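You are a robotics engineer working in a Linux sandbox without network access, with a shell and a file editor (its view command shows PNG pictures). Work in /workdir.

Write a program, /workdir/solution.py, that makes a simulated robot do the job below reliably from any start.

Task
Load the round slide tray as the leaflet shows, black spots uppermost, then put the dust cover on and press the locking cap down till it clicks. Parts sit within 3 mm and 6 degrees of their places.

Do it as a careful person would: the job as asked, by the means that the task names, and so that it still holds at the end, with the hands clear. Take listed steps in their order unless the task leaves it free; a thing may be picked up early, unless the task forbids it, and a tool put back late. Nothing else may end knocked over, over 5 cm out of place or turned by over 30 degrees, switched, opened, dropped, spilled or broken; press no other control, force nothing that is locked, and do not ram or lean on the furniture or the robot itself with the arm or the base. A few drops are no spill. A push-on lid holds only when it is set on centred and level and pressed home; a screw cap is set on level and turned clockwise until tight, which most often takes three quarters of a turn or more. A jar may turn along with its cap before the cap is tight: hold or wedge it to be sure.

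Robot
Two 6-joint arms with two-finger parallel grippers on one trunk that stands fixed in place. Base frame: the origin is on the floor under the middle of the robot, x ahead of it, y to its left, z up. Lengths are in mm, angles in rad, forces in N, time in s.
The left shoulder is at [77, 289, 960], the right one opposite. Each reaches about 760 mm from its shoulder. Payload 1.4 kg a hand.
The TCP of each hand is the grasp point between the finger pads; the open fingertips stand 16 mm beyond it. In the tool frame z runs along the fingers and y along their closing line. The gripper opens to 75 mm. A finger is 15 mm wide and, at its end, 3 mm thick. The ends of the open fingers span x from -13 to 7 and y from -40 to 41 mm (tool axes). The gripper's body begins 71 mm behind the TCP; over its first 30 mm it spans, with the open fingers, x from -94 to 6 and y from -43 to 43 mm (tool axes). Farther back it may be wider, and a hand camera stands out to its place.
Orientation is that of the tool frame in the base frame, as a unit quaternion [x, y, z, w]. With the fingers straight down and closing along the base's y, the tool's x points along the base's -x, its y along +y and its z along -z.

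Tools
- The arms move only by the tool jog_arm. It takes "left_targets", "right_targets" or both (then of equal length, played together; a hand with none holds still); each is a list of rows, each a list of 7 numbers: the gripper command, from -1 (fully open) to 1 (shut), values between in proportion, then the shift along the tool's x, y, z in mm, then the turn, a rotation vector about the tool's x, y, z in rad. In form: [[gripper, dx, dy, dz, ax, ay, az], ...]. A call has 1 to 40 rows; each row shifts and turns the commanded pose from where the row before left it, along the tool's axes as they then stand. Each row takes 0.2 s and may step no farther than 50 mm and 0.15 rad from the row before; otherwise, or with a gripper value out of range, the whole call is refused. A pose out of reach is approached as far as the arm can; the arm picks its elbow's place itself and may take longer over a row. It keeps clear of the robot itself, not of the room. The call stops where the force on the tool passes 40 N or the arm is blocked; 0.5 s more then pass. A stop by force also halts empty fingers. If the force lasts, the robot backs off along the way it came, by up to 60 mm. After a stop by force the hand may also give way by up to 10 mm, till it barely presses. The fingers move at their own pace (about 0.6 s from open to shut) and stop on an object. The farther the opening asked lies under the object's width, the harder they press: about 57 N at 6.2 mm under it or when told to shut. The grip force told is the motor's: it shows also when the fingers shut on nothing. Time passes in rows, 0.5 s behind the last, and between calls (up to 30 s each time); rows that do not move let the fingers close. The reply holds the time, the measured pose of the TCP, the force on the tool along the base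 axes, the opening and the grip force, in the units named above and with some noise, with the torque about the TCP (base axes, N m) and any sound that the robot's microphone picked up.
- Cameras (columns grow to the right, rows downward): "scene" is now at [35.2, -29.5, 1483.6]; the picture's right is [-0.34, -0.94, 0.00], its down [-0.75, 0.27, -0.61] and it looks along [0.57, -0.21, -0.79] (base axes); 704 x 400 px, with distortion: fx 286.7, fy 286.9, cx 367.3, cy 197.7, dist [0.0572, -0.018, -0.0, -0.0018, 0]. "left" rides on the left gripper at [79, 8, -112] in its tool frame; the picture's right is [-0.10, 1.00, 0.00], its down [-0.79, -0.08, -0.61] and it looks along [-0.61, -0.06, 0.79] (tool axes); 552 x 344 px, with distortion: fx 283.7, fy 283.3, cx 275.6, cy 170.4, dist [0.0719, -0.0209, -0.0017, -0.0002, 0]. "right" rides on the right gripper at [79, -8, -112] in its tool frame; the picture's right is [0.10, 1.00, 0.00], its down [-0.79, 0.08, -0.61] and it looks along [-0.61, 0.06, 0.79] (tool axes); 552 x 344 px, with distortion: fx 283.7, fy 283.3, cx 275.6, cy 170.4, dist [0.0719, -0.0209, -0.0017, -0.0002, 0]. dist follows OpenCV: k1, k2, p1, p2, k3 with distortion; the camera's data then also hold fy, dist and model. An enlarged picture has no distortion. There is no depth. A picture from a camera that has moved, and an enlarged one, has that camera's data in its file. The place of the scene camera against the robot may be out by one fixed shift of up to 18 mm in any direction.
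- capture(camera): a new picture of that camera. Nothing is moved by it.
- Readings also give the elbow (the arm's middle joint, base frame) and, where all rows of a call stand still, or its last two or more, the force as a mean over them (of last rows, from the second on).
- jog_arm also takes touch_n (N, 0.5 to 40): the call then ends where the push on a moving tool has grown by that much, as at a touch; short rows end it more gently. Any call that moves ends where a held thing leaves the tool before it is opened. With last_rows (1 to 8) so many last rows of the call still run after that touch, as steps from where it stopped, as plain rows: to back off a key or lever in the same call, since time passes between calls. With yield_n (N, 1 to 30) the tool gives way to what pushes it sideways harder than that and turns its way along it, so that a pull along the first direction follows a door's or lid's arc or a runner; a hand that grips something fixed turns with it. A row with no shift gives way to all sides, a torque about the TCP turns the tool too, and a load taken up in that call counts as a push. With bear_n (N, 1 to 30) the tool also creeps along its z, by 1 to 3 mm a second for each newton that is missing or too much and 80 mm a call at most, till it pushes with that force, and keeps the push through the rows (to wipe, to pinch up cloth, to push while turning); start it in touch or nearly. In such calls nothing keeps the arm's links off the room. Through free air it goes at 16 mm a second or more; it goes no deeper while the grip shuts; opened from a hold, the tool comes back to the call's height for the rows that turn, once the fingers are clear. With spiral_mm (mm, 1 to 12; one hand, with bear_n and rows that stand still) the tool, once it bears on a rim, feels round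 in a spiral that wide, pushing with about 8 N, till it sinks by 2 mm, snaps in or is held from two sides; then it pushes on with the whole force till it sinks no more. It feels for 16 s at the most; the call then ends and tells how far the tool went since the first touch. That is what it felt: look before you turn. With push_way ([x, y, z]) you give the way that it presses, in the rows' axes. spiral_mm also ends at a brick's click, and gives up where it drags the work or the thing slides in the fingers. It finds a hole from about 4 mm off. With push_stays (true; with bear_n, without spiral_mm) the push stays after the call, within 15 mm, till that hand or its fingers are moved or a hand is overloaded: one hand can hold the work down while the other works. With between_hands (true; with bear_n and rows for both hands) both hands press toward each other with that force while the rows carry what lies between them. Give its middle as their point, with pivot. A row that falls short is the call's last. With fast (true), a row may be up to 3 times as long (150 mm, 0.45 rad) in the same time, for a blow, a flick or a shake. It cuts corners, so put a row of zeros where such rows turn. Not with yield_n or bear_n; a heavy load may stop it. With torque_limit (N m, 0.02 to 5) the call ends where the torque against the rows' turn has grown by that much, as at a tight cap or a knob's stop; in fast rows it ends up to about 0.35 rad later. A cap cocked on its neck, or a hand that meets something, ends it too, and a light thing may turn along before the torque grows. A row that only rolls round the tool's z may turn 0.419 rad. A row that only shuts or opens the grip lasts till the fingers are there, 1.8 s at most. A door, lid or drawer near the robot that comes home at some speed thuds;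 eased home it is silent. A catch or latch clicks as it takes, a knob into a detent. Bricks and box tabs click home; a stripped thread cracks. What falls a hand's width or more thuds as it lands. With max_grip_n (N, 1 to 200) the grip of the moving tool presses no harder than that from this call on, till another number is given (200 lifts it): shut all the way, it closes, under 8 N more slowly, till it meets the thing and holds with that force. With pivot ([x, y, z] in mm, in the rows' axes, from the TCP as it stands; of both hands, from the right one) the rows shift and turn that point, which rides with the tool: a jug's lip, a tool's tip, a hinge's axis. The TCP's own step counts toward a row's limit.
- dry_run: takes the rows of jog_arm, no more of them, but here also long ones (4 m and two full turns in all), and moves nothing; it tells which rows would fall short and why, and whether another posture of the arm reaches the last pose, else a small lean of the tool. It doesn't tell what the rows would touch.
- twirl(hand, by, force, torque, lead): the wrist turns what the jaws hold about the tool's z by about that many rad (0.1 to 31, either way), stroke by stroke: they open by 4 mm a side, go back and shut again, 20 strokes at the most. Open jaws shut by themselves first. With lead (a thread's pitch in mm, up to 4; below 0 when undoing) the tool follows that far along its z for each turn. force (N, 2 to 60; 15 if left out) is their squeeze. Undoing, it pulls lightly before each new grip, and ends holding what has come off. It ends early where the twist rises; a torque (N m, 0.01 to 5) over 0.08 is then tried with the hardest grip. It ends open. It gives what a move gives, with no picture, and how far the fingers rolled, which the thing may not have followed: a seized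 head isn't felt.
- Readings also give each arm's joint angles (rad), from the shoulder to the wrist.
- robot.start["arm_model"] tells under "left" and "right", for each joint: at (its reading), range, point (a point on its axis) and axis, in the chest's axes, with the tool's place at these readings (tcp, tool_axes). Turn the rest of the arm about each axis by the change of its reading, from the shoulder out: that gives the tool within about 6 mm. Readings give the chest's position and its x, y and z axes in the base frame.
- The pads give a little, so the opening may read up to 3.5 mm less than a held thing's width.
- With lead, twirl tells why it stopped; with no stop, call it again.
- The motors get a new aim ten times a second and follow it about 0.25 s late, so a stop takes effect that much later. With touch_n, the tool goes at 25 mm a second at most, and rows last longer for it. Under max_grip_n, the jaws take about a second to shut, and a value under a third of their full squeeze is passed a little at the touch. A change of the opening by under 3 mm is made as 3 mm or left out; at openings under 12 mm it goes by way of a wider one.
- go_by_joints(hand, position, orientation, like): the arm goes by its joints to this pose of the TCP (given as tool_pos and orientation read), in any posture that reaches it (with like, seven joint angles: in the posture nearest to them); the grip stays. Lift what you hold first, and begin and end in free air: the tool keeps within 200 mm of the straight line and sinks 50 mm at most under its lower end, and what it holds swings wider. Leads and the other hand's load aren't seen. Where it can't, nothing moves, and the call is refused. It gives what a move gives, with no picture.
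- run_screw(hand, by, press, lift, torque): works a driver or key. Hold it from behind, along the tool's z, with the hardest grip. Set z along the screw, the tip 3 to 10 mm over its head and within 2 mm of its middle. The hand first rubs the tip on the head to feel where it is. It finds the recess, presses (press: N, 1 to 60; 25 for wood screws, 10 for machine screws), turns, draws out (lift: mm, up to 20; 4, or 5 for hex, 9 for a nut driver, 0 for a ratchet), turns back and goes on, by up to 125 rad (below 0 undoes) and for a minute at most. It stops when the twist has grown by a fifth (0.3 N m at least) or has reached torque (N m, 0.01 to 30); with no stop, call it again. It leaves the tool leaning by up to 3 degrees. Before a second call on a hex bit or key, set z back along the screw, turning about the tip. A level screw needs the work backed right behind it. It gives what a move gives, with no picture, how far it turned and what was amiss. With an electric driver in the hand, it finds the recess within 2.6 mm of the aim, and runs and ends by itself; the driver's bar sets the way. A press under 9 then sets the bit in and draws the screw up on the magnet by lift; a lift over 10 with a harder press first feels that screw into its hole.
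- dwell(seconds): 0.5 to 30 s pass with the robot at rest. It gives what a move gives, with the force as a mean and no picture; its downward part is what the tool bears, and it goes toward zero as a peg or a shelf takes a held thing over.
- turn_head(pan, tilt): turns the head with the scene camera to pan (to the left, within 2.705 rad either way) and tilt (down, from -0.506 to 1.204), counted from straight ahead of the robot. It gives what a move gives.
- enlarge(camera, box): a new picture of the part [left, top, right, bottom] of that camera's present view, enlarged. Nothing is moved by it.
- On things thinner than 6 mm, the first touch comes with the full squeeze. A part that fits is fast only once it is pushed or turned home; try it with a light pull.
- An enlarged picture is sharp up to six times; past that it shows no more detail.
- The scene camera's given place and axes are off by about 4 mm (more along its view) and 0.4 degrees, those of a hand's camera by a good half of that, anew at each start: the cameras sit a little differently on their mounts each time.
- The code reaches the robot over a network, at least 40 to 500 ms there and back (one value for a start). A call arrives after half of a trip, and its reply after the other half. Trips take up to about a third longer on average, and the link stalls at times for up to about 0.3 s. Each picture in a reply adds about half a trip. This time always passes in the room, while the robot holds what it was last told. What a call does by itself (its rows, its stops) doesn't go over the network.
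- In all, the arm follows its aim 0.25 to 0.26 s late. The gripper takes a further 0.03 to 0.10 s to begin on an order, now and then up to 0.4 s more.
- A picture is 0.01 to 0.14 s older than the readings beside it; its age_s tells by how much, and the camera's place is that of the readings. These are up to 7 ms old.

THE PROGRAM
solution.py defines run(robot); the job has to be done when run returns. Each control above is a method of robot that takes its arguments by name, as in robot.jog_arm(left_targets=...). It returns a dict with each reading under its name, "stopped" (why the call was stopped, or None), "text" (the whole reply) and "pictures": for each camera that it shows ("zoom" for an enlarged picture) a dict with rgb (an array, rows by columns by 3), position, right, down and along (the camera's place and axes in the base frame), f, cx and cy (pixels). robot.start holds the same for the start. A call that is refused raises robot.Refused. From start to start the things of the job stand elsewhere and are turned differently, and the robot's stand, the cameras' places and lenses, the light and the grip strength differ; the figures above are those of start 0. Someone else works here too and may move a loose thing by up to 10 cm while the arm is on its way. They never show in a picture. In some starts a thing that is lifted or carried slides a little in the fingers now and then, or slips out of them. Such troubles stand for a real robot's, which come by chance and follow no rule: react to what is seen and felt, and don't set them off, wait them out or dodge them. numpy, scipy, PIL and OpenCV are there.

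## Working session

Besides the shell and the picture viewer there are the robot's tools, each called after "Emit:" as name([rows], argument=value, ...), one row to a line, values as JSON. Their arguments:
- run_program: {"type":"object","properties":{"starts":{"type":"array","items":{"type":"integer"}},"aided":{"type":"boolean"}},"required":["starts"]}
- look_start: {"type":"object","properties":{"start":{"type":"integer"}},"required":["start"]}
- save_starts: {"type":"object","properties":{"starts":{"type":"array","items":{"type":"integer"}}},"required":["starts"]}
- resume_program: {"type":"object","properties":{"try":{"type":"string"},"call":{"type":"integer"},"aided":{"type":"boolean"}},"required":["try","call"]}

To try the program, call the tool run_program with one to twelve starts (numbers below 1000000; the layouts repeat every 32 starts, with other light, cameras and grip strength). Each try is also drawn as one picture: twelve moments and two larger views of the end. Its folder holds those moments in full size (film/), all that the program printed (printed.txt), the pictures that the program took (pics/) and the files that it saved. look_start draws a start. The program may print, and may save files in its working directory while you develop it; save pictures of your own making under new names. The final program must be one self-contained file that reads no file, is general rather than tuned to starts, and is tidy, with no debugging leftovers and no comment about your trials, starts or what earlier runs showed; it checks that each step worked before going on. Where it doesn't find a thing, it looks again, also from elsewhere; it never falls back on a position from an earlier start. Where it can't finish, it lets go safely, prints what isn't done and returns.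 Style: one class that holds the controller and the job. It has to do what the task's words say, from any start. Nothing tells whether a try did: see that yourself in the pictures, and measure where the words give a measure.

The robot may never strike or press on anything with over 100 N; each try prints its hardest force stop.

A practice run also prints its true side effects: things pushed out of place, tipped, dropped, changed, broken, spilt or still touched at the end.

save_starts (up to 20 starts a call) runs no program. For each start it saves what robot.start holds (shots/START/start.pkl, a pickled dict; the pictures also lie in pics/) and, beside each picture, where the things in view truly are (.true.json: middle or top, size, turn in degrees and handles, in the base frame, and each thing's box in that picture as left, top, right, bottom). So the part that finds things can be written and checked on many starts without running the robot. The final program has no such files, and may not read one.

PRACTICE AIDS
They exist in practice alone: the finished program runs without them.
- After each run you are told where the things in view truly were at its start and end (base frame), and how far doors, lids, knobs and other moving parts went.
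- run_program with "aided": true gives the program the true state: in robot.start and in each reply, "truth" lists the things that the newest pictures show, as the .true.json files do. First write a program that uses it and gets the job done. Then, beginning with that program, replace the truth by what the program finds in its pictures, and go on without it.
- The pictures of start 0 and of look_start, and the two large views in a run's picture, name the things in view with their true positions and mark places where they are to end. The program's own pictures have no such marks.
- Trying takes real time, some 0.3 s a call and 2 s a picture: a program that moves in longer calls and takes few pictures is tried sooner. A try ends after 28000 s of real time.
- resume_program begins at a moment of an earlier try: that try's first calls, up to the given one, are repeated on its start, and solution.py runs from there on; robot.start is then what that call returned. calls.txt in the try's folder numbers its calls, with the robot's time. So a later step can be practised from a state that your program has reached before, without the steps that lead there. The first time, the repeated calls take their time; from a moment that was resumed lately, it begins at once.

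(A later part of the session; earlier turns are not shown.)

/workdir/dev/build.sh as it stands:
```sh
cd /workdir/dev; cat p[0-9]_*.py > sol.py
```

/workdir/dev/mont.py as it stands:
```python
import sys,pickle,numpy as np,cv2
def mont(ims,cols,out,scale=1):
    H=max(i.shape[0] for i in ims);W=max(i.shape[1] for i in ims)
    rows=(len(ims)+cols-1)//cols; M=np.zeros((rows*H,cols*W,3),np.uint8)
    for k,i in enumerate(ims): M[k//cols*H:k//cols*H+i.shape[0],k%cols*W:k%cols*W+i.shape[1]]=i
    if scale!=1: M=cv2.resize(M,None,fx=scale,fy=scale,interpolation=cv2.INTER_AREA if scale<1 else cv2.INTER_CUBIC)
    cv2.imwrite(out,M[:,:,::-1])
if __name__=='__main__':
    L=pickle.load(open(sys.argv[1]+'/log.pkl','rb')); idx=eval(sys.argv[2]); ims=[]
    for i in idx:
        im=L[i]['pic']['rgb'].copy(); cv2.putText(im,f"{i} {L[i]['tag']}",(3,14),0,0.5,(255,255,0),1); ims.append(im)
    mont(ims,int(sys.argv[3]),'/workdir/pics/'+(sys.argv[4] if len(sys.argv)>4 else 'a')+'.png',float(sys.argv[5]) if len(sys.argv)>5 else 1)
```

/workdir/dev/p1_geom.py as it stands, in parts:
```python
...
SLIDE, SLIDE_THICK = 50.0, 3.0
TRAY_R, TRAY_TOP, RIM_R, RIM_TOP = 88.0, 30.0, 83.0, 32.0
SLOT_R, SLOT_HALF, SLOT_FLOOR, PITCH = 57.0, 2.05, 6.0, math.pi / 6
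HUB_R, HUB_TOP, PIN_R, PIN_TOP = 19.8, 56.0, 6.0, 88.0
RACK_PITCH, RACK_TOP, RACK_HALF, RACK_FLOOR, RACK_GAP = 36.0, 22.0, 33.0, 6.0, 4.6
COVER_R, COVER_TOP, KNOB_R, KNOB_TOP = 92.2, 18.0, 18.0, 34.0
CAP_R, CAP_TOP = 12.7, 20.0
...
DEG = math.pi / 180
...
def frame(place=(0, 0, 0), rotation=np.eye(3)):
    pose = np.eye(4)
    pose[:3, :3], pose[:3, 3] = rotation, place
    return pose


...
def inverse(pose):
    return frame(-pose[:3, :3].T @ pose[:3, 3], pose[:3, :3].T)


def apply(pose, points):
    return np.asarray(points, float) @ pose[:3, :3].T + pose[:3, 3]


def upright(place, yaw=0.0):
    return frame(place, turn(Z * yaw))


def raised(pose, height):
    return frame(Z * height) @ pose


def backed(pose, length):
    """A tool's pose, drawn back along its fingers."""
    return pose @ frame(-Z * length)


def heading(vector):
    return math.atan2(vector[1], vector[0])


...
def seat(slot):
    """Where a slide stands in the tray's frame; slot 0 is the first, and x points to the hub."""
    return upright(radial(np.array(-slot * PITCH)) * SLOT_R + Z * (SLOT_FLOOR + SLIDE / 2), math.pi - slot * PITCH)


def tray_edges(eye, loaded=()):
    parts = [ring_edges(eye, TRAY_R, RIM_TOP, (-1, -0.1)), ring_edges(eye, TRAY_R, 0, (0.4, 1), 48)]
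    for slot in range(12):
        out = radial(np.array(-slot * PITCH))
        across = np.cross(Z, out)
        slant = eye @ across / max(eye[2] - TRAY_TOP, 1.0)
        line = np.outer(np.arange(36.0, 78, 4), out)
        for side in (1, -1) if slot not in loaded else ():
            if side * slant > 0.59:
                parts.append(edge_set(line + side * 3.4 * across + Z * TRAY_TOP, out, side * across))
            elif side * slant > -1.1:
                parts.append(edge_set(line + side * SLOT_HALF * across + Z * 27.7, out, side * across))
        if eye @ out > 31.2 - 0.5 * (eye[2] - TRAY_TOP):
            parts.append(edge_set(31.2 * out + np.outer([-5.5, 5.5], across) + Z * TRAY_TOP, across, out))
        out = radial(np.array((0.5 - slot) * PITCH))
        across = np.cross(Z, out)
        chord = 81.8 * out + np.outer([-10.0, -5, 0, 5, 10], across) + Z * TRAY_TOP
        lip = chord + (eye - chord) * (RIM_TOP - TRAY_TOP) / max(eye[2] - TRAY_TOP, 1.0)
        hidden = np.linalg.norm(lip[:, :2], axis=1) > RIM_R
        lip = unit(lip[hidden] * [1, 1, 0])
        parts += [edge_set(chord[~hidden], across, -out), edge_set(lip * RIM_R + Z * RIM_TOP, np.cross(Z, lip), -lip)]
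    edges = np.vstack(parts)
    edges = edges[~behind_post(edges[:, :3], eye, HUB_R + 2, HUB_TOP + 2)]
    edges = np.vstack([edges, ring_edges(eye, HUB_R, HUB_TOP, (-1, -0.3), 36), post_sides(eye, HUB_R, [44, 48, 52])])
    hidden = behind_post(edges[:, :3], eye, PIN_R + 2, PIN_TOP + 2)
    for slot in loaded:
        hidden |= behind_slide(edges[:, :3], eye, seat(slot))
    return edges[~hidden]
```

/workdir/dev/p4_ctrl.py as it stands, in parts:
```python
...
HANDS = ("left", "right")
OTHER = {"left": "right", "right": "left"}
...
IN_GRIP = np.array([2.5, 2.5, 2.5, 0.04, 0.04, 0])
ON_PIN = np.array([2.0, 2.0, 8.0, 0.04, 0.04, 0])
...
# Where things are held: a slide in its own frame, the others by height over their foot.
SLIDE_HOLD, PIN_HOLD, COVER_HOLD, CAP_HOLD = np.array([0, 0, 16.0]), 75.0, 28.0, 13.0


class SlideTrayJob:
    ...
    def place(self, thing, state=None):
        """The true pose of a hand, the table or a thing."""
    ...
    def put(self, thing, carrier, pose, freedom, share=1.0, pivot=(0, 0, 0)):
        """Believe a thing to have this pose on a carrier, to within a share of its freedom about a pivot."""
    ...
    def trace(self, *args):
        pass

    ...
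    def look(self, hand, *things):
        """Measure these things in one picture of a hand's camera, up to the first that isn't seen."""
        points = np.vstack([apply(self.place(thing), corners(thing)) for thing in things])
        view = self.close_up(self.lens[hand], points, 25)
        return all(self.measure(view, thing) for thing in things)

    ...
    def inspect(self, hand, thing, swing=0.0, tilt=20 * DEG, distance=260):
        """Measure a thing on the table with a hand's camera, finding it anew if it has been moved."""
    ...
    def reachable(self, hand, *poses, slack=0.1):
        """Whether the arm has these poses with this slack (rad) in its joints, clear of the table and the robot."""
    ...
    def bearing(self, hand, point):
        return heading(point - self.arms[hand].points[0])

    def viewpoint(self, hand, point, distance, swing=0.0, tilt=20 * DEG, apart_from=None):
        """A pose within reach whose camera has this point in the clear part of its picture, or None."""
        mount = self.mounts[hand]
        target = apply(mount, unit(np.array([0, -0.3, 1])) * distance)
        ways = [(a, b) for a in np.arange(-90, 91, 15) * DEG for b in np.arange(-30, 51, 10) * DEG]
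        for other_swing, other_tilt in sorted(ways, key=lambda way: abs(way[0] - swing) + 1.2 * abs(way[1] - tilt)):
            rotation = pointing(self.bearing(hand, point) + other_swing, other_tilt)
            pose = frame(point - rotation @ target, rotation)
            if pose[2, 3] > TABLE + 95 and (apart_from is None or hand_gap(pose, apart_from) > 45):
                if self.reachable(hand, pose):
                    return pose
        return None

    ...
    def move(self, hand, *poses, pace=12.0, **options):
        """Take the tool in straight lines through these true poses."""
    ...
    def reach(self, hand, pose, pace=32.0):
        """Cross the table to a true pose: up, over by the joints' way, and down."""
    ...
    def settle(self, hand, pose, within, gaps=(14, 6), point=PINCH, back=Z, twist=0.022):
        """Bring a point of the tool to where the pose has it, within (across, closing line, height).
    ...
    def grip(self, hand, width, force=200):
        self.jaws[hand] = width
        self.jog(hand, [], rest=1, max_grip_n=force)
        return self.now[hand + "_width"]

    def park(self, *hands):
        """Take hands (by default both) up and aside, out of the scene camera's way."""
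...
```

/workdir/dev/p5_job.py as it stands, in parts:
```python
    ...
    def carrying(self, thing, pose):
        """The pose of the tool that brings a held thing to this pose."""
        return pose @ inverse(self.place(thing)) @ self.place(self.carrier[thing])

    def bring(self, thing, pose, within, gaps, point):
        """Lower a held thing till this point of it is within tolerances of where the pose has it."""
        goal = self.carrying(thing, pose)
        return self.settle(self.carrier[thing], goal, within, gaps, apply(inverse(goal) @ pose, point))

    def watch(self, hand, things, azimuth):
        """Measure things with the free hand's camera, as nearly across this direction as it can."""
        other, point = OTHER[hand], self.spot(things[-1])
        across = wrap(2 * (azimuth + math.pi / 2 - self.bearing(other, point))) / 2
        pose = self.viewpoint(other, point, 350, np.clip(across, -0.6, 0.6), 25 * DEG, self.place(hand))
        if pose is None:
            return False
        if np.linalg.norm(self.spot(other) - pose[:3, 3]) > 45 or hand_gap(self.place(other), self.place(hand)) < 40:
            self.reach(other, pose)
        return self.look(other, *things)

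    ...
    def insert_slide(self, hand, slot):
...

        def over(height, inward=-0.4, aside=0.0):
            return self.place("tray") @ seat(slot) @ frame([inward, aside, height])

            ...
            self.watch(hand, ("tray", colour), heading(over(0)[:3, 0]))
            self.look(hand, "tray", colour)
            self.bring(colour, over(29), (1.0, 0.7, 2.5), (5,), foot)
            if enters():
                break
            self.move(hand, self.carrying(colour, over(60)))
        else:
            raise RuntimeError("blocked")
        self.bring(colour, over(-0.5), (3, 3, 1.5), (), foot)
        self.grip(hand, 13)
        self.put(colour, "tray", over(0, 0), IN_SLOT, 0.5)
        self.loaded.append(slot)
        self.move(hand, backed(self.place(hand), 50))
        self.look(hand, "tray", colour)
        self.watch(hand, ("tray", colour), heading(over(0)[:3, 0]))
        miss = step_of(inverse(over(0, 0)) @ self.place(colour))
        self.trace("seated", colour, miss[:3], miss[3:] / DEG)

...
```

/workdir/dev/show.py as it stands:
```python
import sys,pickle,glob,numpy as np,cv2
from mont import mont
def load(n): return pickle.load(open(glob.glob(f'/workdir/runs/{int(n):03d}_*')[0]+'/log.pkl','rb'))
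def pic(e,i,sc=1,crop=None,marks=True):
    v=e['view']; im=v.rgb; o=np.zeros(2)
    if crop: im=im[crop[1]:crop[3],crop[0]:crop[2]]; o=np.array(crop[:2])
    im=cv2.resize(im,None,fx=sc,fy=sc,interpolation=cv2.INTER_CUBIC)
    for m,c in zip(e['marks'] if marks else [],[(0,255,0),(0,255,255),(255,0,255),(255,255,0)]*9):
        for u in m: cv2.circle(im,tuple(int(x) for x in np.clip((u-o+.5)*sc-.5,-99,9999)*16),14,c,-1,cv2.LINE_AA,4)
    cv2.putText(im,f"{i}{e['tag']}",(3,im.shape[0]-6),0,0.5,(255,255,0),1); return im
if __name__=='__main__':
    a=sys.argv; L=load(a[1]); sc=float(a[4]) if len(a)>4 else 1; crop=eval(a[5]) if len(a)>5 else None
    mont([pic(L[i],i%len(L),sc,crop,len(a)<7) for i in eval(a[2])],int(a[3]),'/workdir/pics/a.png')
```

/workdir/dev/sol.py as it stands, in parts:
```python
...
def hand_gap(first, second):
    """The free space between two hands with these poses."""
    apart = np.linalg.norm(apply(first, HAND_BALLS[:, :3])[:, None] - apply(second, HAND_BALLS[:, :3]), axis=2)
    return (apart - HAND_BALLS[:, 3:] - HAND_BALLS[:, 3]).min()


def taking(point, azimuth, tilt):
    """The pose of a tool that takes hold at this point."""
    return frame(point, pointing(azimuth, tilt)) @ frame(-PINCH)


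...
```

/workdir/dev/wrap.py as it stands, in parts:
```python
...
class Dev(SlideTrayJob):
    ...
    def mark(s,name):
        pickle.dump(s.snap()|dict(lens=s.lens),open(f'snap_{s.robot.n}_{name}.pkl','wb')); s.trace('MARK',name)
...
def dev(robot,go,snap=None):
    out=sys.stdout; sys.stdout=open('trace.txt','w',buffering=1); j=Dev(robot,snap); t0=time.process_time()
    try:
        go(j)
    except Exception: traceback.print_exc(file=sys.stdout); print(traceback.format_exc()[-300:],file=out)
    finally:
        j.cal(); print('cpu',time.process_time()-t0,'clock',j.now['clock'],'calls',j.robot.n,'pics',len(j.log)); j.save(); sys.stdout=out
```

```bash
cd /workdir; awk '/lifted/{p=1} /entered/{print; p=0} p' runs/019_start5/trace.txt | grep -v "right" | cut -c1-60 | head -90
```

```text
[50] t=95.7 lifted 2.0
#3 left tray n=284 share=0.93 [-0.3 -1.1  0.5] [-0.  -0.   0
#3 left blue n=24 share=1.00 [1.4 0.3 1. ] [ 0.1 -1.6  0. ]
    settle 12 [-0.6  2.6 -1.7] [ 0.1  0.4 -0.3]
    settle 0 [ 1.  -0.   2.1] [-0.  -0.1 -0.1]
#5 left tray n=225 share=0.97 [-0.3 -0.5  0.1] [ 0.1 -0.   0
#5 left blue n=24 share=1.00 [ 0.1  0.  -0.2] [ 0.1 -1.2  0.
    settle 5 [1.3 0.4 1.8] [ 0.1 -0.4 -0.3]
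    settle 0 [0.6 0.2 2. ] [ 0.1 -0.3  0.1]
[60] t=112.7 entered [ 0.7 -0.1  3.6]
[76] t=138.8 lifted 2.0
#9 left tray n=267 share=0.93 [0.2 0.4 0.6] [ 0.1  0.  -0. ]
#9 left yellow n=24 share=1.00 [-0.4  0.  -0.2] [ 0.1 -0.5  
    settle 12 [-2.2  0.5 -5.1] [ 0.   0.2 -0. ]
    settle 0 [ 0.3  0.7 -0.6] [ 0.1  0.1 -0. ]
#11 left tray n=187 share=0.94 [-0.   0.2  0.6] [ 0.1  0.  -
#11 left yellow n=24 share=1.00 [-0.1 -0.  -0.1] [ 0.1 -0.8 
    settle 5 [-0.3  0.  -0.4] [0.2 0.4 0.1]
    settle 0 [ 0.6 -0.   1.7] [ 0.1 -0.3 -0.3]
[86] t=155.1 entered [ 0.1 -0.2 -1.2]
[100] t=176.7 lifted 2.0
#15 left tray n=227 share=0.90 [ 0.5  1.4 -0.2] [ 0.1 -0.1 -
#15 left red n=25 share=1.00 [-0.1  0.1  0.4] [-0.  1.  0.]
    settle 12 [-0.4 -2.  -4. ] [ 0.7 -0.   0.1]
    settle 0 [-0.8 -0.4 -2.1] [ 0.3 -0.   0. ]
#17 left tray n=162 share=0.91 [ 0.2  0.  -0.2] [ 0.1 -0.1 -
#17 left red n=25 share=1.00 [-0.1 -0.1  0.1] [ 0.1 -0.7  0.
    settle 5 [-1.3  1.  -1.3] [-0.2  0.1  0. ]
    settle 0 [-0.2  1.5  0.3] [-0.  -0.3 -0. ]
    settle 0 [0.4 1.  4.5] [-0.  -0.1 -0. ]
    settle 0 [-0.1 -0.6  1.3] [ 0.2  0.  -0.1]
[112] t=194.7 entered [0.1 0.7 5.7]
[113] t=197.7 entered [0.3 0.4 1.9]
[142] t=249.7 lifted 2.0
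#23 left tray n=191 share=0.88 [-0.3 -0.2  0.9] [ 0.  -0.   
#23 left white n=24 share=1.00 [-0.2  0.   0. ] [ 0.1 -0.4  
    settle 12 [-2.   1.7 -4.5] [-0.   0.6  0.1]
    settle 0 [ 0.5  0.2 -0.6] [-0.1 -0.1 -0.1]
#25 left tray n=146 share=0.95 [-1.1 -0.4 -0.5] [ 0.  -0.1  
#25 left white n=24 share=1.00 [0.1 0.  0. ] [ 0.1 -0.8  0. 
    settle 5 [ 0.9  2.6 -0.3] [-0.2 -0.1 -0.3]
    settle 0 [ 0.7  1.  -0.1] [0.  0.  0.1]
    settle 0 [ 0.4 -0.7  1.2] [ 0.2 -0.2  0. ]
    settle 0 [ 0.3 -0.1  1.1] [ 0.1 -0.  -0.1]
[154] t=269.3 entered [-0.5  0.2 -0.9]
[168] t=292.3 lifted 2.0
#29 left tray n=171 share=0.87 [ 1.2 -0.2  0.3] [ 0.  -0.1 -
#29 left green n=25 share=1.00 [-0.6  0.1  0. ] [-0.   1.4  
    settle 12 [-1.7 -1.4 -4.6] [0.5 0.  0.1]
    settle 0 [ 0.4  0.2 -0.3] [ 0.4 -0.1  0. ]
#31 left tray n=132 share=0.90 [-0.5 -0.3 -0.3] [-0.  -0.1 -
#31 left green n=23 share=0.92 [-0.2 -0.   0.4] [-0.   0.8  
    settle 5 [-0.8  1.1 -1.9] [ 0.4  0.1 -0.1]
    settle 0 [0.7 2.3 2.2] [-0.3  0.1 -0.2]
    settle 0 [0.7 0.3 1.3] [-0.3  0.1 -0.1]
[179] t=308.9 entered [0.6 0.2 1.6]
[193] t=330.8 lifted 2.0
#35 left tray n=153 share=0.90 [ 1.8 -0.7 -0.4] [-0.  -0.2 -
#35 left orange n=23 share=0.96 [-0.6  0.  -0. ] [0.1 0.2 0.
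    settle 12 [ 0.5 -0.1 -1.9] [ 0.4 -0.4  0.1]
    settle 0 [-0.2 -1.3 -1.6] [ 0.2 -0.  -0. ]
#37 left tray n=134 share=0.89 [-1.3 -0.1 -0.7] [-0.  -0.1  
#37 left orange n=24 share=1.00 [ 0.  -0.   0.2] [ 0.1 -0.5 
    settle 5 [-0.8  1.8  1.8] [-0.2 -0.1  0. ]
    settle 0 [-1.1  0.4 -3.4] [-0.   0.1 -0.1]
    settle 0 [-1.5 -1.2 -2.8] [ 0.2  0.2 -0.1]
    settle 0 [0.4 1.2 3.1] [ 0.  -0.   0.1]
    settle 0 [-0.5 -0.2  0.2] [ 0.2  0.1 -0. ]
[206] t=350.9 entered [ 1.2  1.6 11. ]
[207] t=354.0 entered [ 1.9  1.7 11.3]
[208] t=357.0 entered [ 2.5  1.7 11.5]
[218] t=369.6 entered [ 0.9 -1.1 -0.1]
[246] t=421.2 lifted 2.0
#45 left tray n=149 share=0.88 [-0.5 -0.2  0.8] [0.1 0.1 0.1
#45 left purple n=23 share=0.96 [-0.5  0.  -0.2] [0.  0.5 0.
    settle 12 [-0.5  0.9 -4. ] [-0.1  0.2  0.1]
    settle 0 [-1.6  0.5 -0.6] [-0.   0.2  0. ]
#47 left tray n=139 share=0.91 [-0.5  0.2 -0.2] [-0.1  0.   
#47 left purple n=24 share=1.00 [0.2 0.  0.1] [ 0.1 -1.   0.
    settle 5 [-0.1  0.1  2.1] [ 0.1  0.1 -0.1]
    settle 0 [-0.1 -0.5 -1.1] [0.2 0.1 0. ]
[256] t=438.9 entered [ 0.9 -0.1  2.6]
[272] t=464.2 lifted 2.0
#51 left tray n=126 share=0.87 [ 0.1 -0.4  0.7] [-0.1 -0.  -
#51 left pink n=24 share=1.00 [0.4 0.  0.5] [ 0.1 -0.5  0. ]
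    settle 12 [-0.6  0.2 -2.4] [0.1 0.1 0.1]
    settle 0 [ 0.   0.6 -2. ] [0.1 0.1 0.1]
#53 left tray n=117 share=0.89 [-0.3  0.4 -0.2] [-0.   0.1 -
#53 left pink n=24 share=1.00 [ 0.1 -0.   0. ] [ 0.1 -0.6  0
    settle 5 [-0.3  0.7 -2.4] [ 0.1 -0.1  0. ]
```

View /workdir/runs/019_start5/film.png

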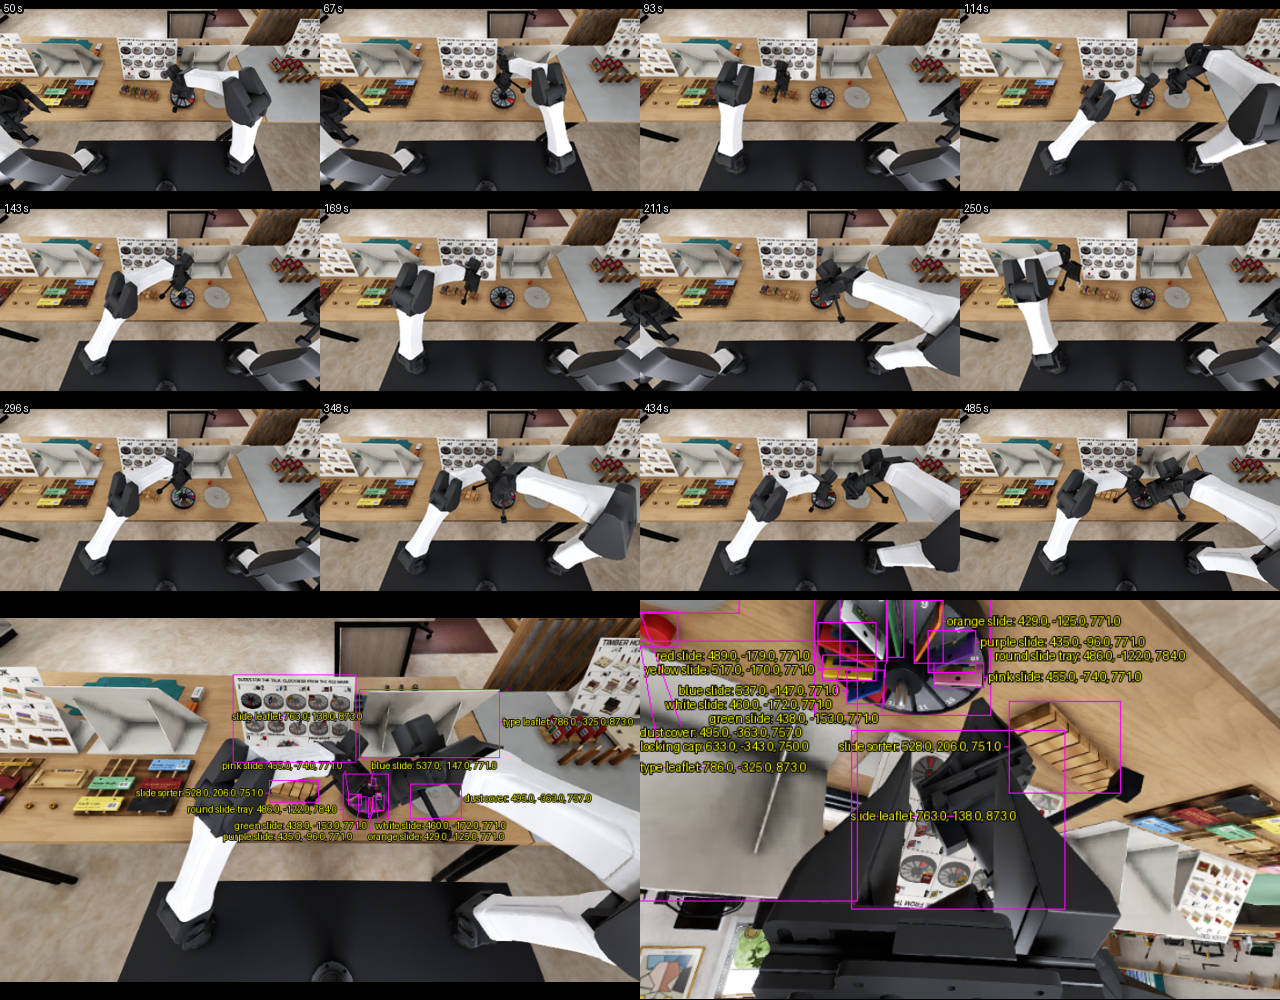

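```bash
cd /workdir/dev
python3 - <<'E'
s=open('p1_geom.py').read()
s=s.replace("88.0, 30.0, 83.0, 32.0","88.0, 31.2, 83.0, 33.2").replace("19.8, 56.0, 6.0, 88.0","19.8, 57.2, 6.0, 88.0").replace("Z * 27.7","Z * (TRAY_TOP - 2.3)")
open('p1_geom.py','w').write(s)
s=open('p5_job.py').read()
a=s.index("        def over(height"); b=s.index("        self.bring(colour, over(-0.5)")
s=s[:a]+'''        def over(height, shift=(-0.4, 0)):
            return self.place("tray") @ seat(slot) @ frame([*shift, height])

        self.reach(hand, self.carrying(colour, over(100)))
        if not self.look(hand, "tray", colour):
            raise RuntimeError("lost at the tray")
        shift = np.array([-0.4, 0])
        for attempt in range(8):
            if attempt % 2 == 0:
                self.bring(colour, over(43), (9, 9, 9), (12,), foot)
                self.watch(hand, ("tray", colour), heading(over(0)[:3, 0]))
                self.look(hand, "tray", colour)
            self.bring(colour, over(32, shift), (1.0, 0.7, 4.0), (5,), foot)
            self.move(hand, self.carrying(colour, over(14, shift)), pace=5)
            miss = apply(inverse(over(14)) @ self.place(colour), foot) - foot
            self.trace("entered", miss)
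            if miss[2] < 7:
                break
            shift = np.clip(shift / 2 - 0.4 * miss[:2], -1.5, 1.5)
            self.move(hand, self.carrying(colour, over(52)))
        else:
            raise RuntimeError("blocked")
'''+s[b:]
s=s.replace("over(0, 0)","over(0, (0, 0))")
s=s.replace("point, 350, np.clip(across","point, 400, np.clip(across")
s+='''
    # ------------------------------------------------------------ the cover and the cap

    def plan_round(self, thing, hold):
        """The hand, tilt and swings that best suit taking a round thing at this height and setting it on the pin."""
        swings = sorted(np.arange(-90, 91, 30) * DEG, key=abs)
        spots = self.spot(thing) + Z * hold, self.spot("tray") + Z * (ON_TRAY[thing] + hold)
        for tilt in sorted(np.arange(-30, 51, 5) * DEG, key=lambda tilt: abs(tilt - 16 * DEG)):
            for hand in sorted(HANDS, key=lambda hand: np.linalg.norm(spots[0] - self.arms[hand].points[0])):
                ways = [next((swing for swing in swings
                              for pose in [taking(spot, self.bearing(hand, spot) + swing, tilt)]
                              if self.reachable(hand, pose, backed(pose, 50), raised(pose, 70))), None) for spot in spots]
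                if None not in ways:
                    return hand, tilt, *ways
        return None

    def pick_round(self, hand, thing, hold, width, swing, tilt):
        """Grip a round thing of this width at this height and lift it; False if the hand comes away empty."""
        self.park(OTHER[hand])
        self.grip(hand, width + 26)
        self.inspect(hand, thing, swing, tilt, 230)
        spot = self.spot(thing) + Z * hold
        grasp = taking(spot, self.bearing(hand, spot) + swing, tilt)
        self.reach(hand, backed(grasp, 50))
        self.look(hand, thing)
        grasp = taking(self.spot(thing) + Z * hold, self.bearing(hand, spot) + swing, tilt)
        self.settle(hand, grasp, (1.5, 1.5, 1.5), (22, 8), back=-grasp[:3, 2])
        read = self.grip(hand, 0)
        self.trace("gripped", read)
        if not width - 5 < read < width + 3:
            self.grip(hand, width + 26)
            self.move(hand, backed(grasp, 50))
            return False
        pose = self.place(thing)
        aside = apply(inverse(self.place(hand)), apply(pose, Z * hold))[1]
        self.put(thing, hand, frame(-aside * self.place(hand)[:3, 1]) @ pose, IN_GRIP, 0.4, Z * hold)
        self.move(hand, raised(grasp, 70))
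        self.trace("lifted", self.now[hand + "_width"])
        return True

    def set_on_pin(self, hand, thing, clear, swing):
        """Lower the held thing over the pin; at the height clear its hole is just above the tip."""
        def over(height, shift=(0, 0)):
            pose, tool = self.place(thing), self.place(hand)
            yaw = self.bearing(hand, self.spot("tray")) + swing + math.pi / 2 - heading(tool[:3, 1])
            return upright(self.spot("tray") + [*shift, height], heading(pose[:3, 0]) + yaw)

        self.reach(hand, self.carrying(thing, over(clear + 45)))
        self.look(hand, "tray", thing)
        self.bring(thing, over(clear + 15), (9, 9, 9), (12,), Z * 10)
        self.watch(hand, ("tray", thing), self.bearing(hand, self.spot("tray")) + swing)
        self.look(hand, "tray", thing)
        self.bring(thing, over(clear + 4), (1.0, 1.0, 4.0), (5,), Z * 10)
        self.move(hand, self.carrying(thing, over(clear - 14)), pace=5)
        self.trace("entered", apply(inverse(over(clear - 14)), self.spot(thing)))
        return over

    def fit_cover(self):
        self.park()
        hand, tilt, first, second = self.plan_round("cover", COVER_HOLD)
        self.trace("plan", hand, tilt / DEG, first / DEG, second / DEG)
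        self.inspect(hand, "tray")
        self.pick_round(hand, "cover", COVER_HOLD, 2 * KNOB_R, first, tilt)
        over = self.set_on_pin(hand, "cover", PIN_TOP - 16, second)
        self.bring("cover", over(ON_TRAY["cover"] - 2), (5, 5, 2.5), (), Z * 10)
        self.trace("down", apply(inverse(over(0)), self.spot("cover")))
        pose = over(ON_TRAY["cover"])
        self.grip(hand, 62)
        self.put("cover", "tray", pose, ON_PIN, 0.5)
        self.done.append("cover")
        self.move(hand, backed(self.place(hand), 60))
        self.look(hand, "tray", "cover")
        self.watch(hand, ("tray", "cover"), self.bearing(hand, self.spot("tray")) + second)
        self.trace("cover at", apply(inverse(self.place("tray")), self.spot("cover")))

    def lock_cap(self):
        self.park()
        hand, tilt, first, second = self.plan_round("cap", CAP_HOLD)
        self.trace("plan", hand, tilt / DEG, first / DEG, second / DEG)
        self.inspect(hand, "tray")
        self.pick_round(hand, "cap", CAP_HOLD, 2 * CAP_R, first, tilt)
        over = self.set_on_pin(hand, "cap", PIN_TOP, second)
        self.mark("press")
'''
open('p5_job.py','w').write(s)
s=open('p4_ctrl.py').read()
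s=s.replace('''75.0, 28.0, 13.0
''','''75.0, 28.5, 13.0
# The heights at which the cover and the cap end on the tray.
ON_TRAY = {"cover": 41.0, "cap": 75.0}
''').replace("hand_gap(pose, apart_from) > 45","hand_gap(pose, apart_from) > 65")
open('p4_ctrl.py','w').write(s)
E
sh build.sh; tail -3 ../runs/019_start5/calls.txt
cat > /workdir/solution.py <<'E'
import sys; sys.path.insert(0,'/workdir/dev')
from wrap import *
def go(j):
    j.fit_cover(); j.lock_cap()
def run(robot): dev(robot,go,'/workdir/runs/019_start5/snap_287_cover.pkl')
E
```

```text
285 484.4 s jog_arm
286 484.5 s capture
287 484.9 s enlarge
```

Emit:
resume_program(try="runs/019_start5", call=287)

```text
start 5: the program ran to its end; ended at 523 s after 18 calls; force stops 0; side effects: none; picture: runs/020_start5/film.png
truly, at the start (base frame, mm): round slide tray middle [493.0, -115.0, 784.0], turned -48.0 degrees; blue slide middle [516.0, 155.0, 771.0], turned -103.0 degrees; yellow slide middle [541.0, 260.0, 771.0], turned -103.0 degrees; red slide middle [499.0, 85.0, 771.0], turned -103.0 degrees; white slide middle [558.0, 330.0, 771.0], turned -103.0 degrees; green slide middle [533.0, 225.0, 771.0], turned -103.0 degrees; orange slide middle [508.0, 120.0, 771.0], turned -103.0 degrees; purple slide middle [550.0, 295.0, 771.0], turned -103.0 degrees; pink slide middle [525.0, 190.0, 771.0], turned -103.0 degrees; dust cover middle [495.0, -363.0, 757.0], turned 97.0 degrees; locking cap middle [633.0, -343.0, 750.0], turned -44.0 degrees; black divider middle [444.0, 630.0, 756.0], turned -90.0 degrees; front cover middle [535.0, 630.0, 756.0], turned -90.0 degrees; yellow ticket pad middle [448.0, 800.0, 758.0], turned -90.0 degrees; ribbed board middle [535.0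, 715.0, 747.0], turned -90.0 degrees; slide sorter middle [529.0, 207.0, 751.0], turned -103.0 degrees
truly, at the end (base frame, mm): round slide tray middle [486.0, -122.0, 784.0], turned 63.0 degrees; blue slide middle [537.0, -147.0, 771.0], turned 63.0 degrees; yellow slide middle [517.0, -170.0, 771.0], turned 33.0 degrees; red slide middle [489.0, -179.0, 771.0], turned 3.0 degrees; white slide middle [460.0, -172.0, 771.0], turned -27.0 degrees; green slide middle [438.0, -153.0, 771.0], turned -57.0 degrees; orange slide middle [429.0, -125.0, 771.0], turned -87.0 degrees; purple slide middle [435.0, -96.0, 771.0], turned -117.0 degrees; pink slide middle [455.0, -74.0, 771.0], turned -147.0 degrees; dust cover middle [495.0, -363.0, 757.0], turned 97.0 degrees; locking cap middle [633.0, -343.0, 750.0], turned -44.0 degrees; slide sorter middle [528.0, 206.0, 751.0], turned -103.0 degrees; black divider middle [444.0, 630.0, 756.0], turned -90.0 degrees; front cover middle [535.0, 630.0, 756.0], turned -90.0 degrees; blue ticket pad middle [622.0, 630.0, 758.0], turned -90.0 degrees

  File "/workdir/dev/sol.py", line 1033, in settle
    if not self.move(hand, goal, rest=1):
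           ~~~~~~~~~^^^^^^^^^^^^^^^^^^^^
  File "/workdir/dev/sol.py", line 994, in move
    way, last, lead = [], self.aim[hand], self.lead[hand]
                          ~~~~~~~~^^^^^^
KeyError: 'table'
```

```bash
cd /workdir; cat runs/020_start5/trace.txt; cd dev; python3 show.py 20 "range(min(12,len(L)))" 3 1
```

```text
[287] t=484.9 MARK cover
[289] t=495.1 plan right 15.0 0.0 0.0
#0 right tray n=89 share=0.82 [-0.6 -0.3 -1.3] [-0.   0.  -0.1]
#1 right cover n=58 share=0.98 [-0.4 -3.6 -0.3] [-0.2 -0.  -1.5]
#2 right cover n=55 share=1.00 [ 0.1 -0.8 -0.2] [-0.2 -0.1  0.2]
    settle 22 [ 1.8 -1.5 -2.6] [-0.   0.1  0.2]
    settle 8 [ 0.4  0.3 -1.7] [-0.   0.1  0.2]
    settle 0 [-0.8 -0.2  0.1] [-0.   0.1  0.2]
[300] t=511.2 gripped 39.6
#3 right tray n=0 share=0.00 [0. 0. 0.] [0. 0. 0.]
Traceback (most recent call last):
  File "/workdir/dev/wrap.py", line 59, in dev
    go(j)
    ~~^^^
  File "solution.py", line 4, in go
    j.fit_cover(); j.lock_cap()
    ~~~~~~~~~~~^^
  File "/workdir/dev/wrap.py", line 49, in fit_cover
    s.mark('cover'); return super().fit_cover()
                            ~~~~~~~~~~~~~~~~~^^
  File "/workdir/dev/sol.py", line 1300, in fit_cover
    over = self.set_on_pin(hand, "cover", PIN_TOP - 16, second)
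  File "/workdir/dev/sol.py", line 1286, in set_on_pin
    self.bring(thing, over(clear + 15), (9, 9, 9), (12,), Z * 10)
    ~~~~~~~~~~^^^^^^^^^^^^^^^^^^^^^^^^^^^^^^^^^^^^^^^^^^^^^^^^^^^
  File "/workdir/dev/sol.py", line 1068, in bring
    return self.settle(self.carrier[thing], goal, within, gaps, apply(inverse(goal) @ pose, point))
           ~~~~~~~~~~~^^^^^^^^^^^^^^^^^^^^^^^^^^^^^^^^^^^^^^^^^^^^^^^^^^^^^^^^^^^^^^^^^^^^^^^^^^^^^
  File "/workdir/dev/sol.py", line 1033, in settle
    if not self.move(hand, goal, rest=1):
           ~~~~~~~~~^^^^^^^^^^^^^^^^^^^^
  File "/workdir/dev/sol.py", line 994, in move
    way, last, lead = [], self.aim[hand], self.lead[hand]
                          ~~~~~~~~^^^^^^
KeyError: 'table'
left off [-0.2  0.1 -0.2  0.8  0.2 -6.1] gain% [-0.3  1.  -0.3 -0.5 -0.  -0.2] foot [17.7 -3.   1.4] mount [-0.   0.6  0.8] [ 0.1 -0.1 -0.2]
right off [ 1.   0.1 -0.1 -0.8  3.1 -1.6] gain% [-0.3  0.1 -0.1  0.3 -0.  -0.3] foot [12.5  4.4 -1. ] mount [ 2.5 -1.5 -2.2] [-0.1 -0.  -0.1]
scene [-5.1 -3.3  3.7] table [-0.6]
cpu 0.6909560829999999 clock 522.3 calls 305 pics 4
```

View /workdir/pics/a.png

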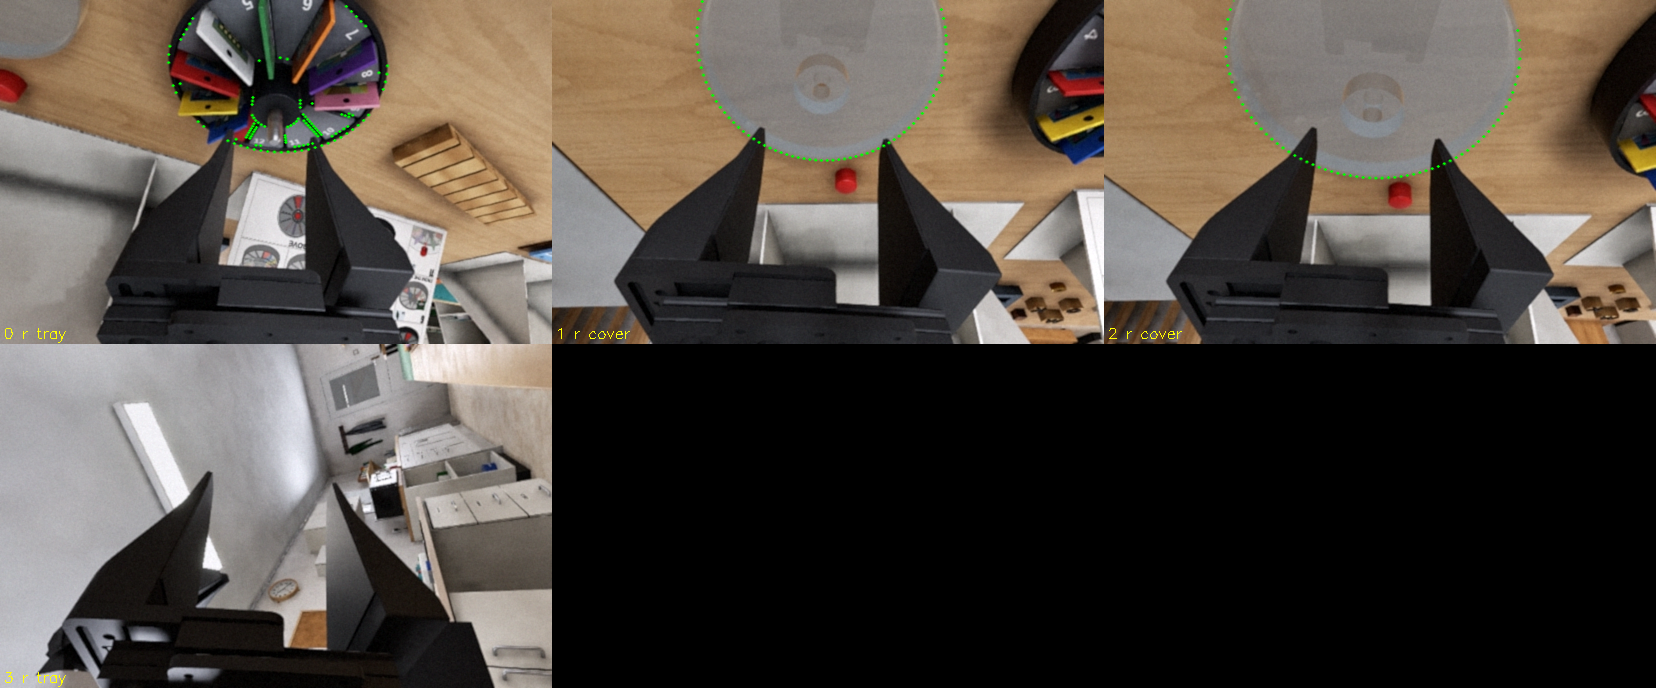

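```bash
cd /workdir/dev; sed -i 's/= 92.2, 18.0, 18.0, 34.0/= 92.2, 18.0, 20.0, 34.0/' p1_geom.py; sed -i 's/self.grip(hand, 62)/self.grip(hand, 66)/; s/^        self.pick_round(/        assert self.pick_round(/' p5_job.py; sh build.sh
```

```text
(no output)
```

Emit:
resume_program(try="runs/019_start5", call=287)

```text
start 5: the program ran to its end; ended at 584 s after 54 calls; force stops 0; side effects: talk cap is still touched; picture: runs/021_start5/film.png
truly, at the start (base frame, mm): round slide tray middle [493.0, -115.0, 784.0], turned -48.0 degrees; blue slide middle [516.0, 155.0, 771.0], turned -103.0 degrees; yellow slide middle [541.0, 260.0, 771.0], turned -103.0 degrees; red slide middle [499.0, 85.0, 771.0], turned -103.0 degrees; white slide middle [558.0, 330.0, 771.0], turned -103.0 degrees; green slide middle [533.0, 225.0, 771.0], turned -103.0 degrees; orange slide middle [508.0, 120.0, 771.0], turned -103.0 degrees; purple slide middle [550.0, 295.0, 771.0], turned -103.0 degrees; pink slide middle [525.0, 190.0, 771.0], turned -103.0 degrees; dust cover middle [495.0, -363.0, 757.0], turned 97.0 degrees; locking cap middle [633.0, -343.0, 750.0], turned -44.0 degrees; black divider middle [444.0, 630.0, 756.0], turned -90.0 degrees; front cover middle [535.0, 630.0, 756.0], turned -90.0 degrees; yellow ticket pad middle [448.0, 800.0, 758.0], turned -90.0 degrees; ribbed board middle [535.0, 715.0, 747.0], turned -90.0 degrees; slide sorter middle [529.0, 207.0, 751.0], turned -103.0 degrees
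truly, at the end (base frame, mm): round slide tray middle [486.0, -122.0, 784.0], turned 63.0 degrees; blue slide middle [537.0, -147.0, 771.0], turned 63.0 degrees; yellow slide middle [517.0, -170.0, 771.0], turned 33.0 degrees; red slide middle [489.0, -179.0, 771.0], turned 3.0 degrees; white slide middle [460.0, -172.0, 771.0], turned -27.0 degrees; green slide middle [438.0, -153.0, 771.0], turned -57.0 degrees; orange slide middle [429.0, -125.0, 771.0], turned -87.0 degrees; purple slide middle [435.0, -96.0, 771.0], turned -117.0 degrees; pink slide middle [455.0, -74.0, 771.0], turned -147.0 degrees; dust cover middle [487.0, -122.0, 799.0], turned 127.0 degrees; locking cap middle [486.0, -122.0, 828.0], turned -18.0 degrees; slide sorter middle [528.0, 206.0, 751.0], turned -103.0 degrees; type leaflet middle [786.0, -325.0, 873.0], turned 90.0 degrees; slide leaflet middle [763.0, 138.0, 873.0], turned -91.0 degrees
```

```bash
cd /workdir; cat runs/021_start5/trace.txt; cd dev; python3 show.py 21 "range(3,min(18,len(L)))" 3 1
```

```text
[287] t=484.9 MARK cover
[289] t=495.1 plan right 15.0 0.0 0.0
#0 right tray n=90 share=0.82 [-0.3 -0.2 -1.4] [0.  0.  0.1]
#1 right cover n=60 share=1.00 [-0.  -3.6 -0.4] [-0.3 -0.1 -0.3]
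#2 right cover n=55 share=0.98 [-0.2 -0.4 -0.3] [-0.1 -0.1  0. ]
    settle 22 [ 1.9 -0.8 -3.2] [-0.   0.2  0.4]
    settle 8 [ 0.5 -0.5 -1.1] [-0.1  0.1 -0.1]
    settle 0 [-1.4 -0.7 -0. ] [0.  0.1 0. ]
[300] t=510.7 gripped 39.6
[301] t=512.9 lifted 39.6
#3 right tray n=111 share=0.71 [-0.2 -0.4 -0.6] [0.1 0.1 0. ]
#3 right cover n=34 share=0.63 [-0.7  0.4 -0.6] [-0.4 -0.1 -0. ]
    settle 12 [ 1.3 -1.2 -1.2] [-0. -0. -0.]
    settle 0 [ 0.9 -0.4 -0.8] [-0. -0. -0.]
#4 left tray n=123 share=0.72 [ 1.8 -1.   1.7] [-0.1 -0.2 -0.2]
#4 left cover n=65 share=0.83 [1.  1.4 0.6] [-0.1  0.  -0. ]
#5 right tray n=86 share=0.63 [ 1.1  0.5 -0.4] [-0.  0.  0.]
#5 right cover n=37 share=0.69 [-0.3  0.   0. ] [0. 0. 0.]
    settle 5 [ 0.5 -1.1 -0.9] [-0.1 -0.1  0. ]
    settle 0 [-0.   0.4  0.7] [-0.2 -0.1  0. ]
[311] t=530.8 entered [-0.3 -0.6 -0.3]
    settle 0 [ 0.1  0.2 -2.5] [-0.1 -0.2  0. ]
[312] t=532.0 down [-0.2 -0.2 41.5]
#6 right tray n=94 share=0.67 [ 0.2 -0.4 -0.4] [ 0.2 -0.1 -0.4]
#6 right cover n=56 share=0.98 [ 0.5 -0.5  1.1] [-0.1  0.   0. ]
#7 left tray n=121 share=0.74 [1.9 0.7 0.2] [-0.  -0.1  0.3]
#7 left cover n=84 share=1.00 [0.8 1.2 0.5] [ 0. -0.  0.]
[317] t=537.5 cover at [ 0.7  0.4 41.8]
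[317] t=537.5 MARK cap
[319] t=548.4 plan right 25.0 0.0 0.0
#8 right tray n=74 share=0.63 [-0.9  0.3 -0.8] [ 0.1 -0.1 -0.3]
#9 right cap n=41 share=1.00 [-1.6 -0.9 -1.3] [-0.   0.1  0.1]
#10 right cap n=39 share=0.97 [ 1.3  0.3 -1.4] [-0.   0.   0.5]
    settle 22 [-0.1 -0.4 -5.3] [-0.   0.3  0. ]
    settle 8 [-0.8  0.3 -0.2] [-0.   0.3 -0.1]
    settle 0 [ 0.8  0.8 -0.3] [-0.   0.1 -0.1]
[330] t=565.0 gripped 24.6
[331] t=567.2 lifted 24.6
#11 right tray n=81 share=0.65 [-0.9 -0.1 -0.5] [ 0.2 -0.2 -0.4]
#11 right cap n=37 share=0.90 [ 1.   0.1 -2.5] [-0.5  0.  -0. ]
    settle 12 [-0.1 -0.7 -5.7] [0.1 0.7 0.4]
    settle 0 [0.8 0.  1.1] [ 0.  -0.4  0.2]
#12 left tray n=118 share=0.75 [ 1.6 -1.1  0.7] [-0.1 -0.2 -0.1]
#12 left cap n=16 share=0.84 [ 2.5  0.2 -1. ] [-0.1 -0.2  0. ]
#13 right tray n=68 share=0.69 [ 0.4 -0.2 -0.4] [ 0.2 -0.2 -0.3]
#13 right cap n=39 share=0.95 [ 0.7  0.  -0.6] [ 0.2 -0.3 -0. ]
    settle 5 [-0.7 -0.1  0.1] [ 0.2 -0.1  0.3]
    settle 0 [-0.8  0.6 -0.9] [-0.4  0.  -0.1]
[341] t=584.3 entered [-0.2  0.5  1.9]
[341] t=584.3 MARK press
left off [-0.2  0.1 -0.1  0.9  0.2 -6.1] gain% [-0.3  0.9 -0.2 -0.2 -0.1 -0.2] foot [17.8 -3.1  1.6] mount [0.1 0.6 0.8] [ 0.1 -0.2 -0.2]
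right off [ 1.   0.1  0.1 -0.8  3.1 -1.6] gain% [-0.3  0.1 -0.1  0.6  0.  -0.3] foot [12.9  4.4 -1.4] mount [ 2.4 -0.3 -2.9] [-0.1 -0.  -0.1]
scene [-5.  -3.2  4.1] table [-0.3]
cpu 5.438572843999999 clock 584.3 calls 341 pics 14
```

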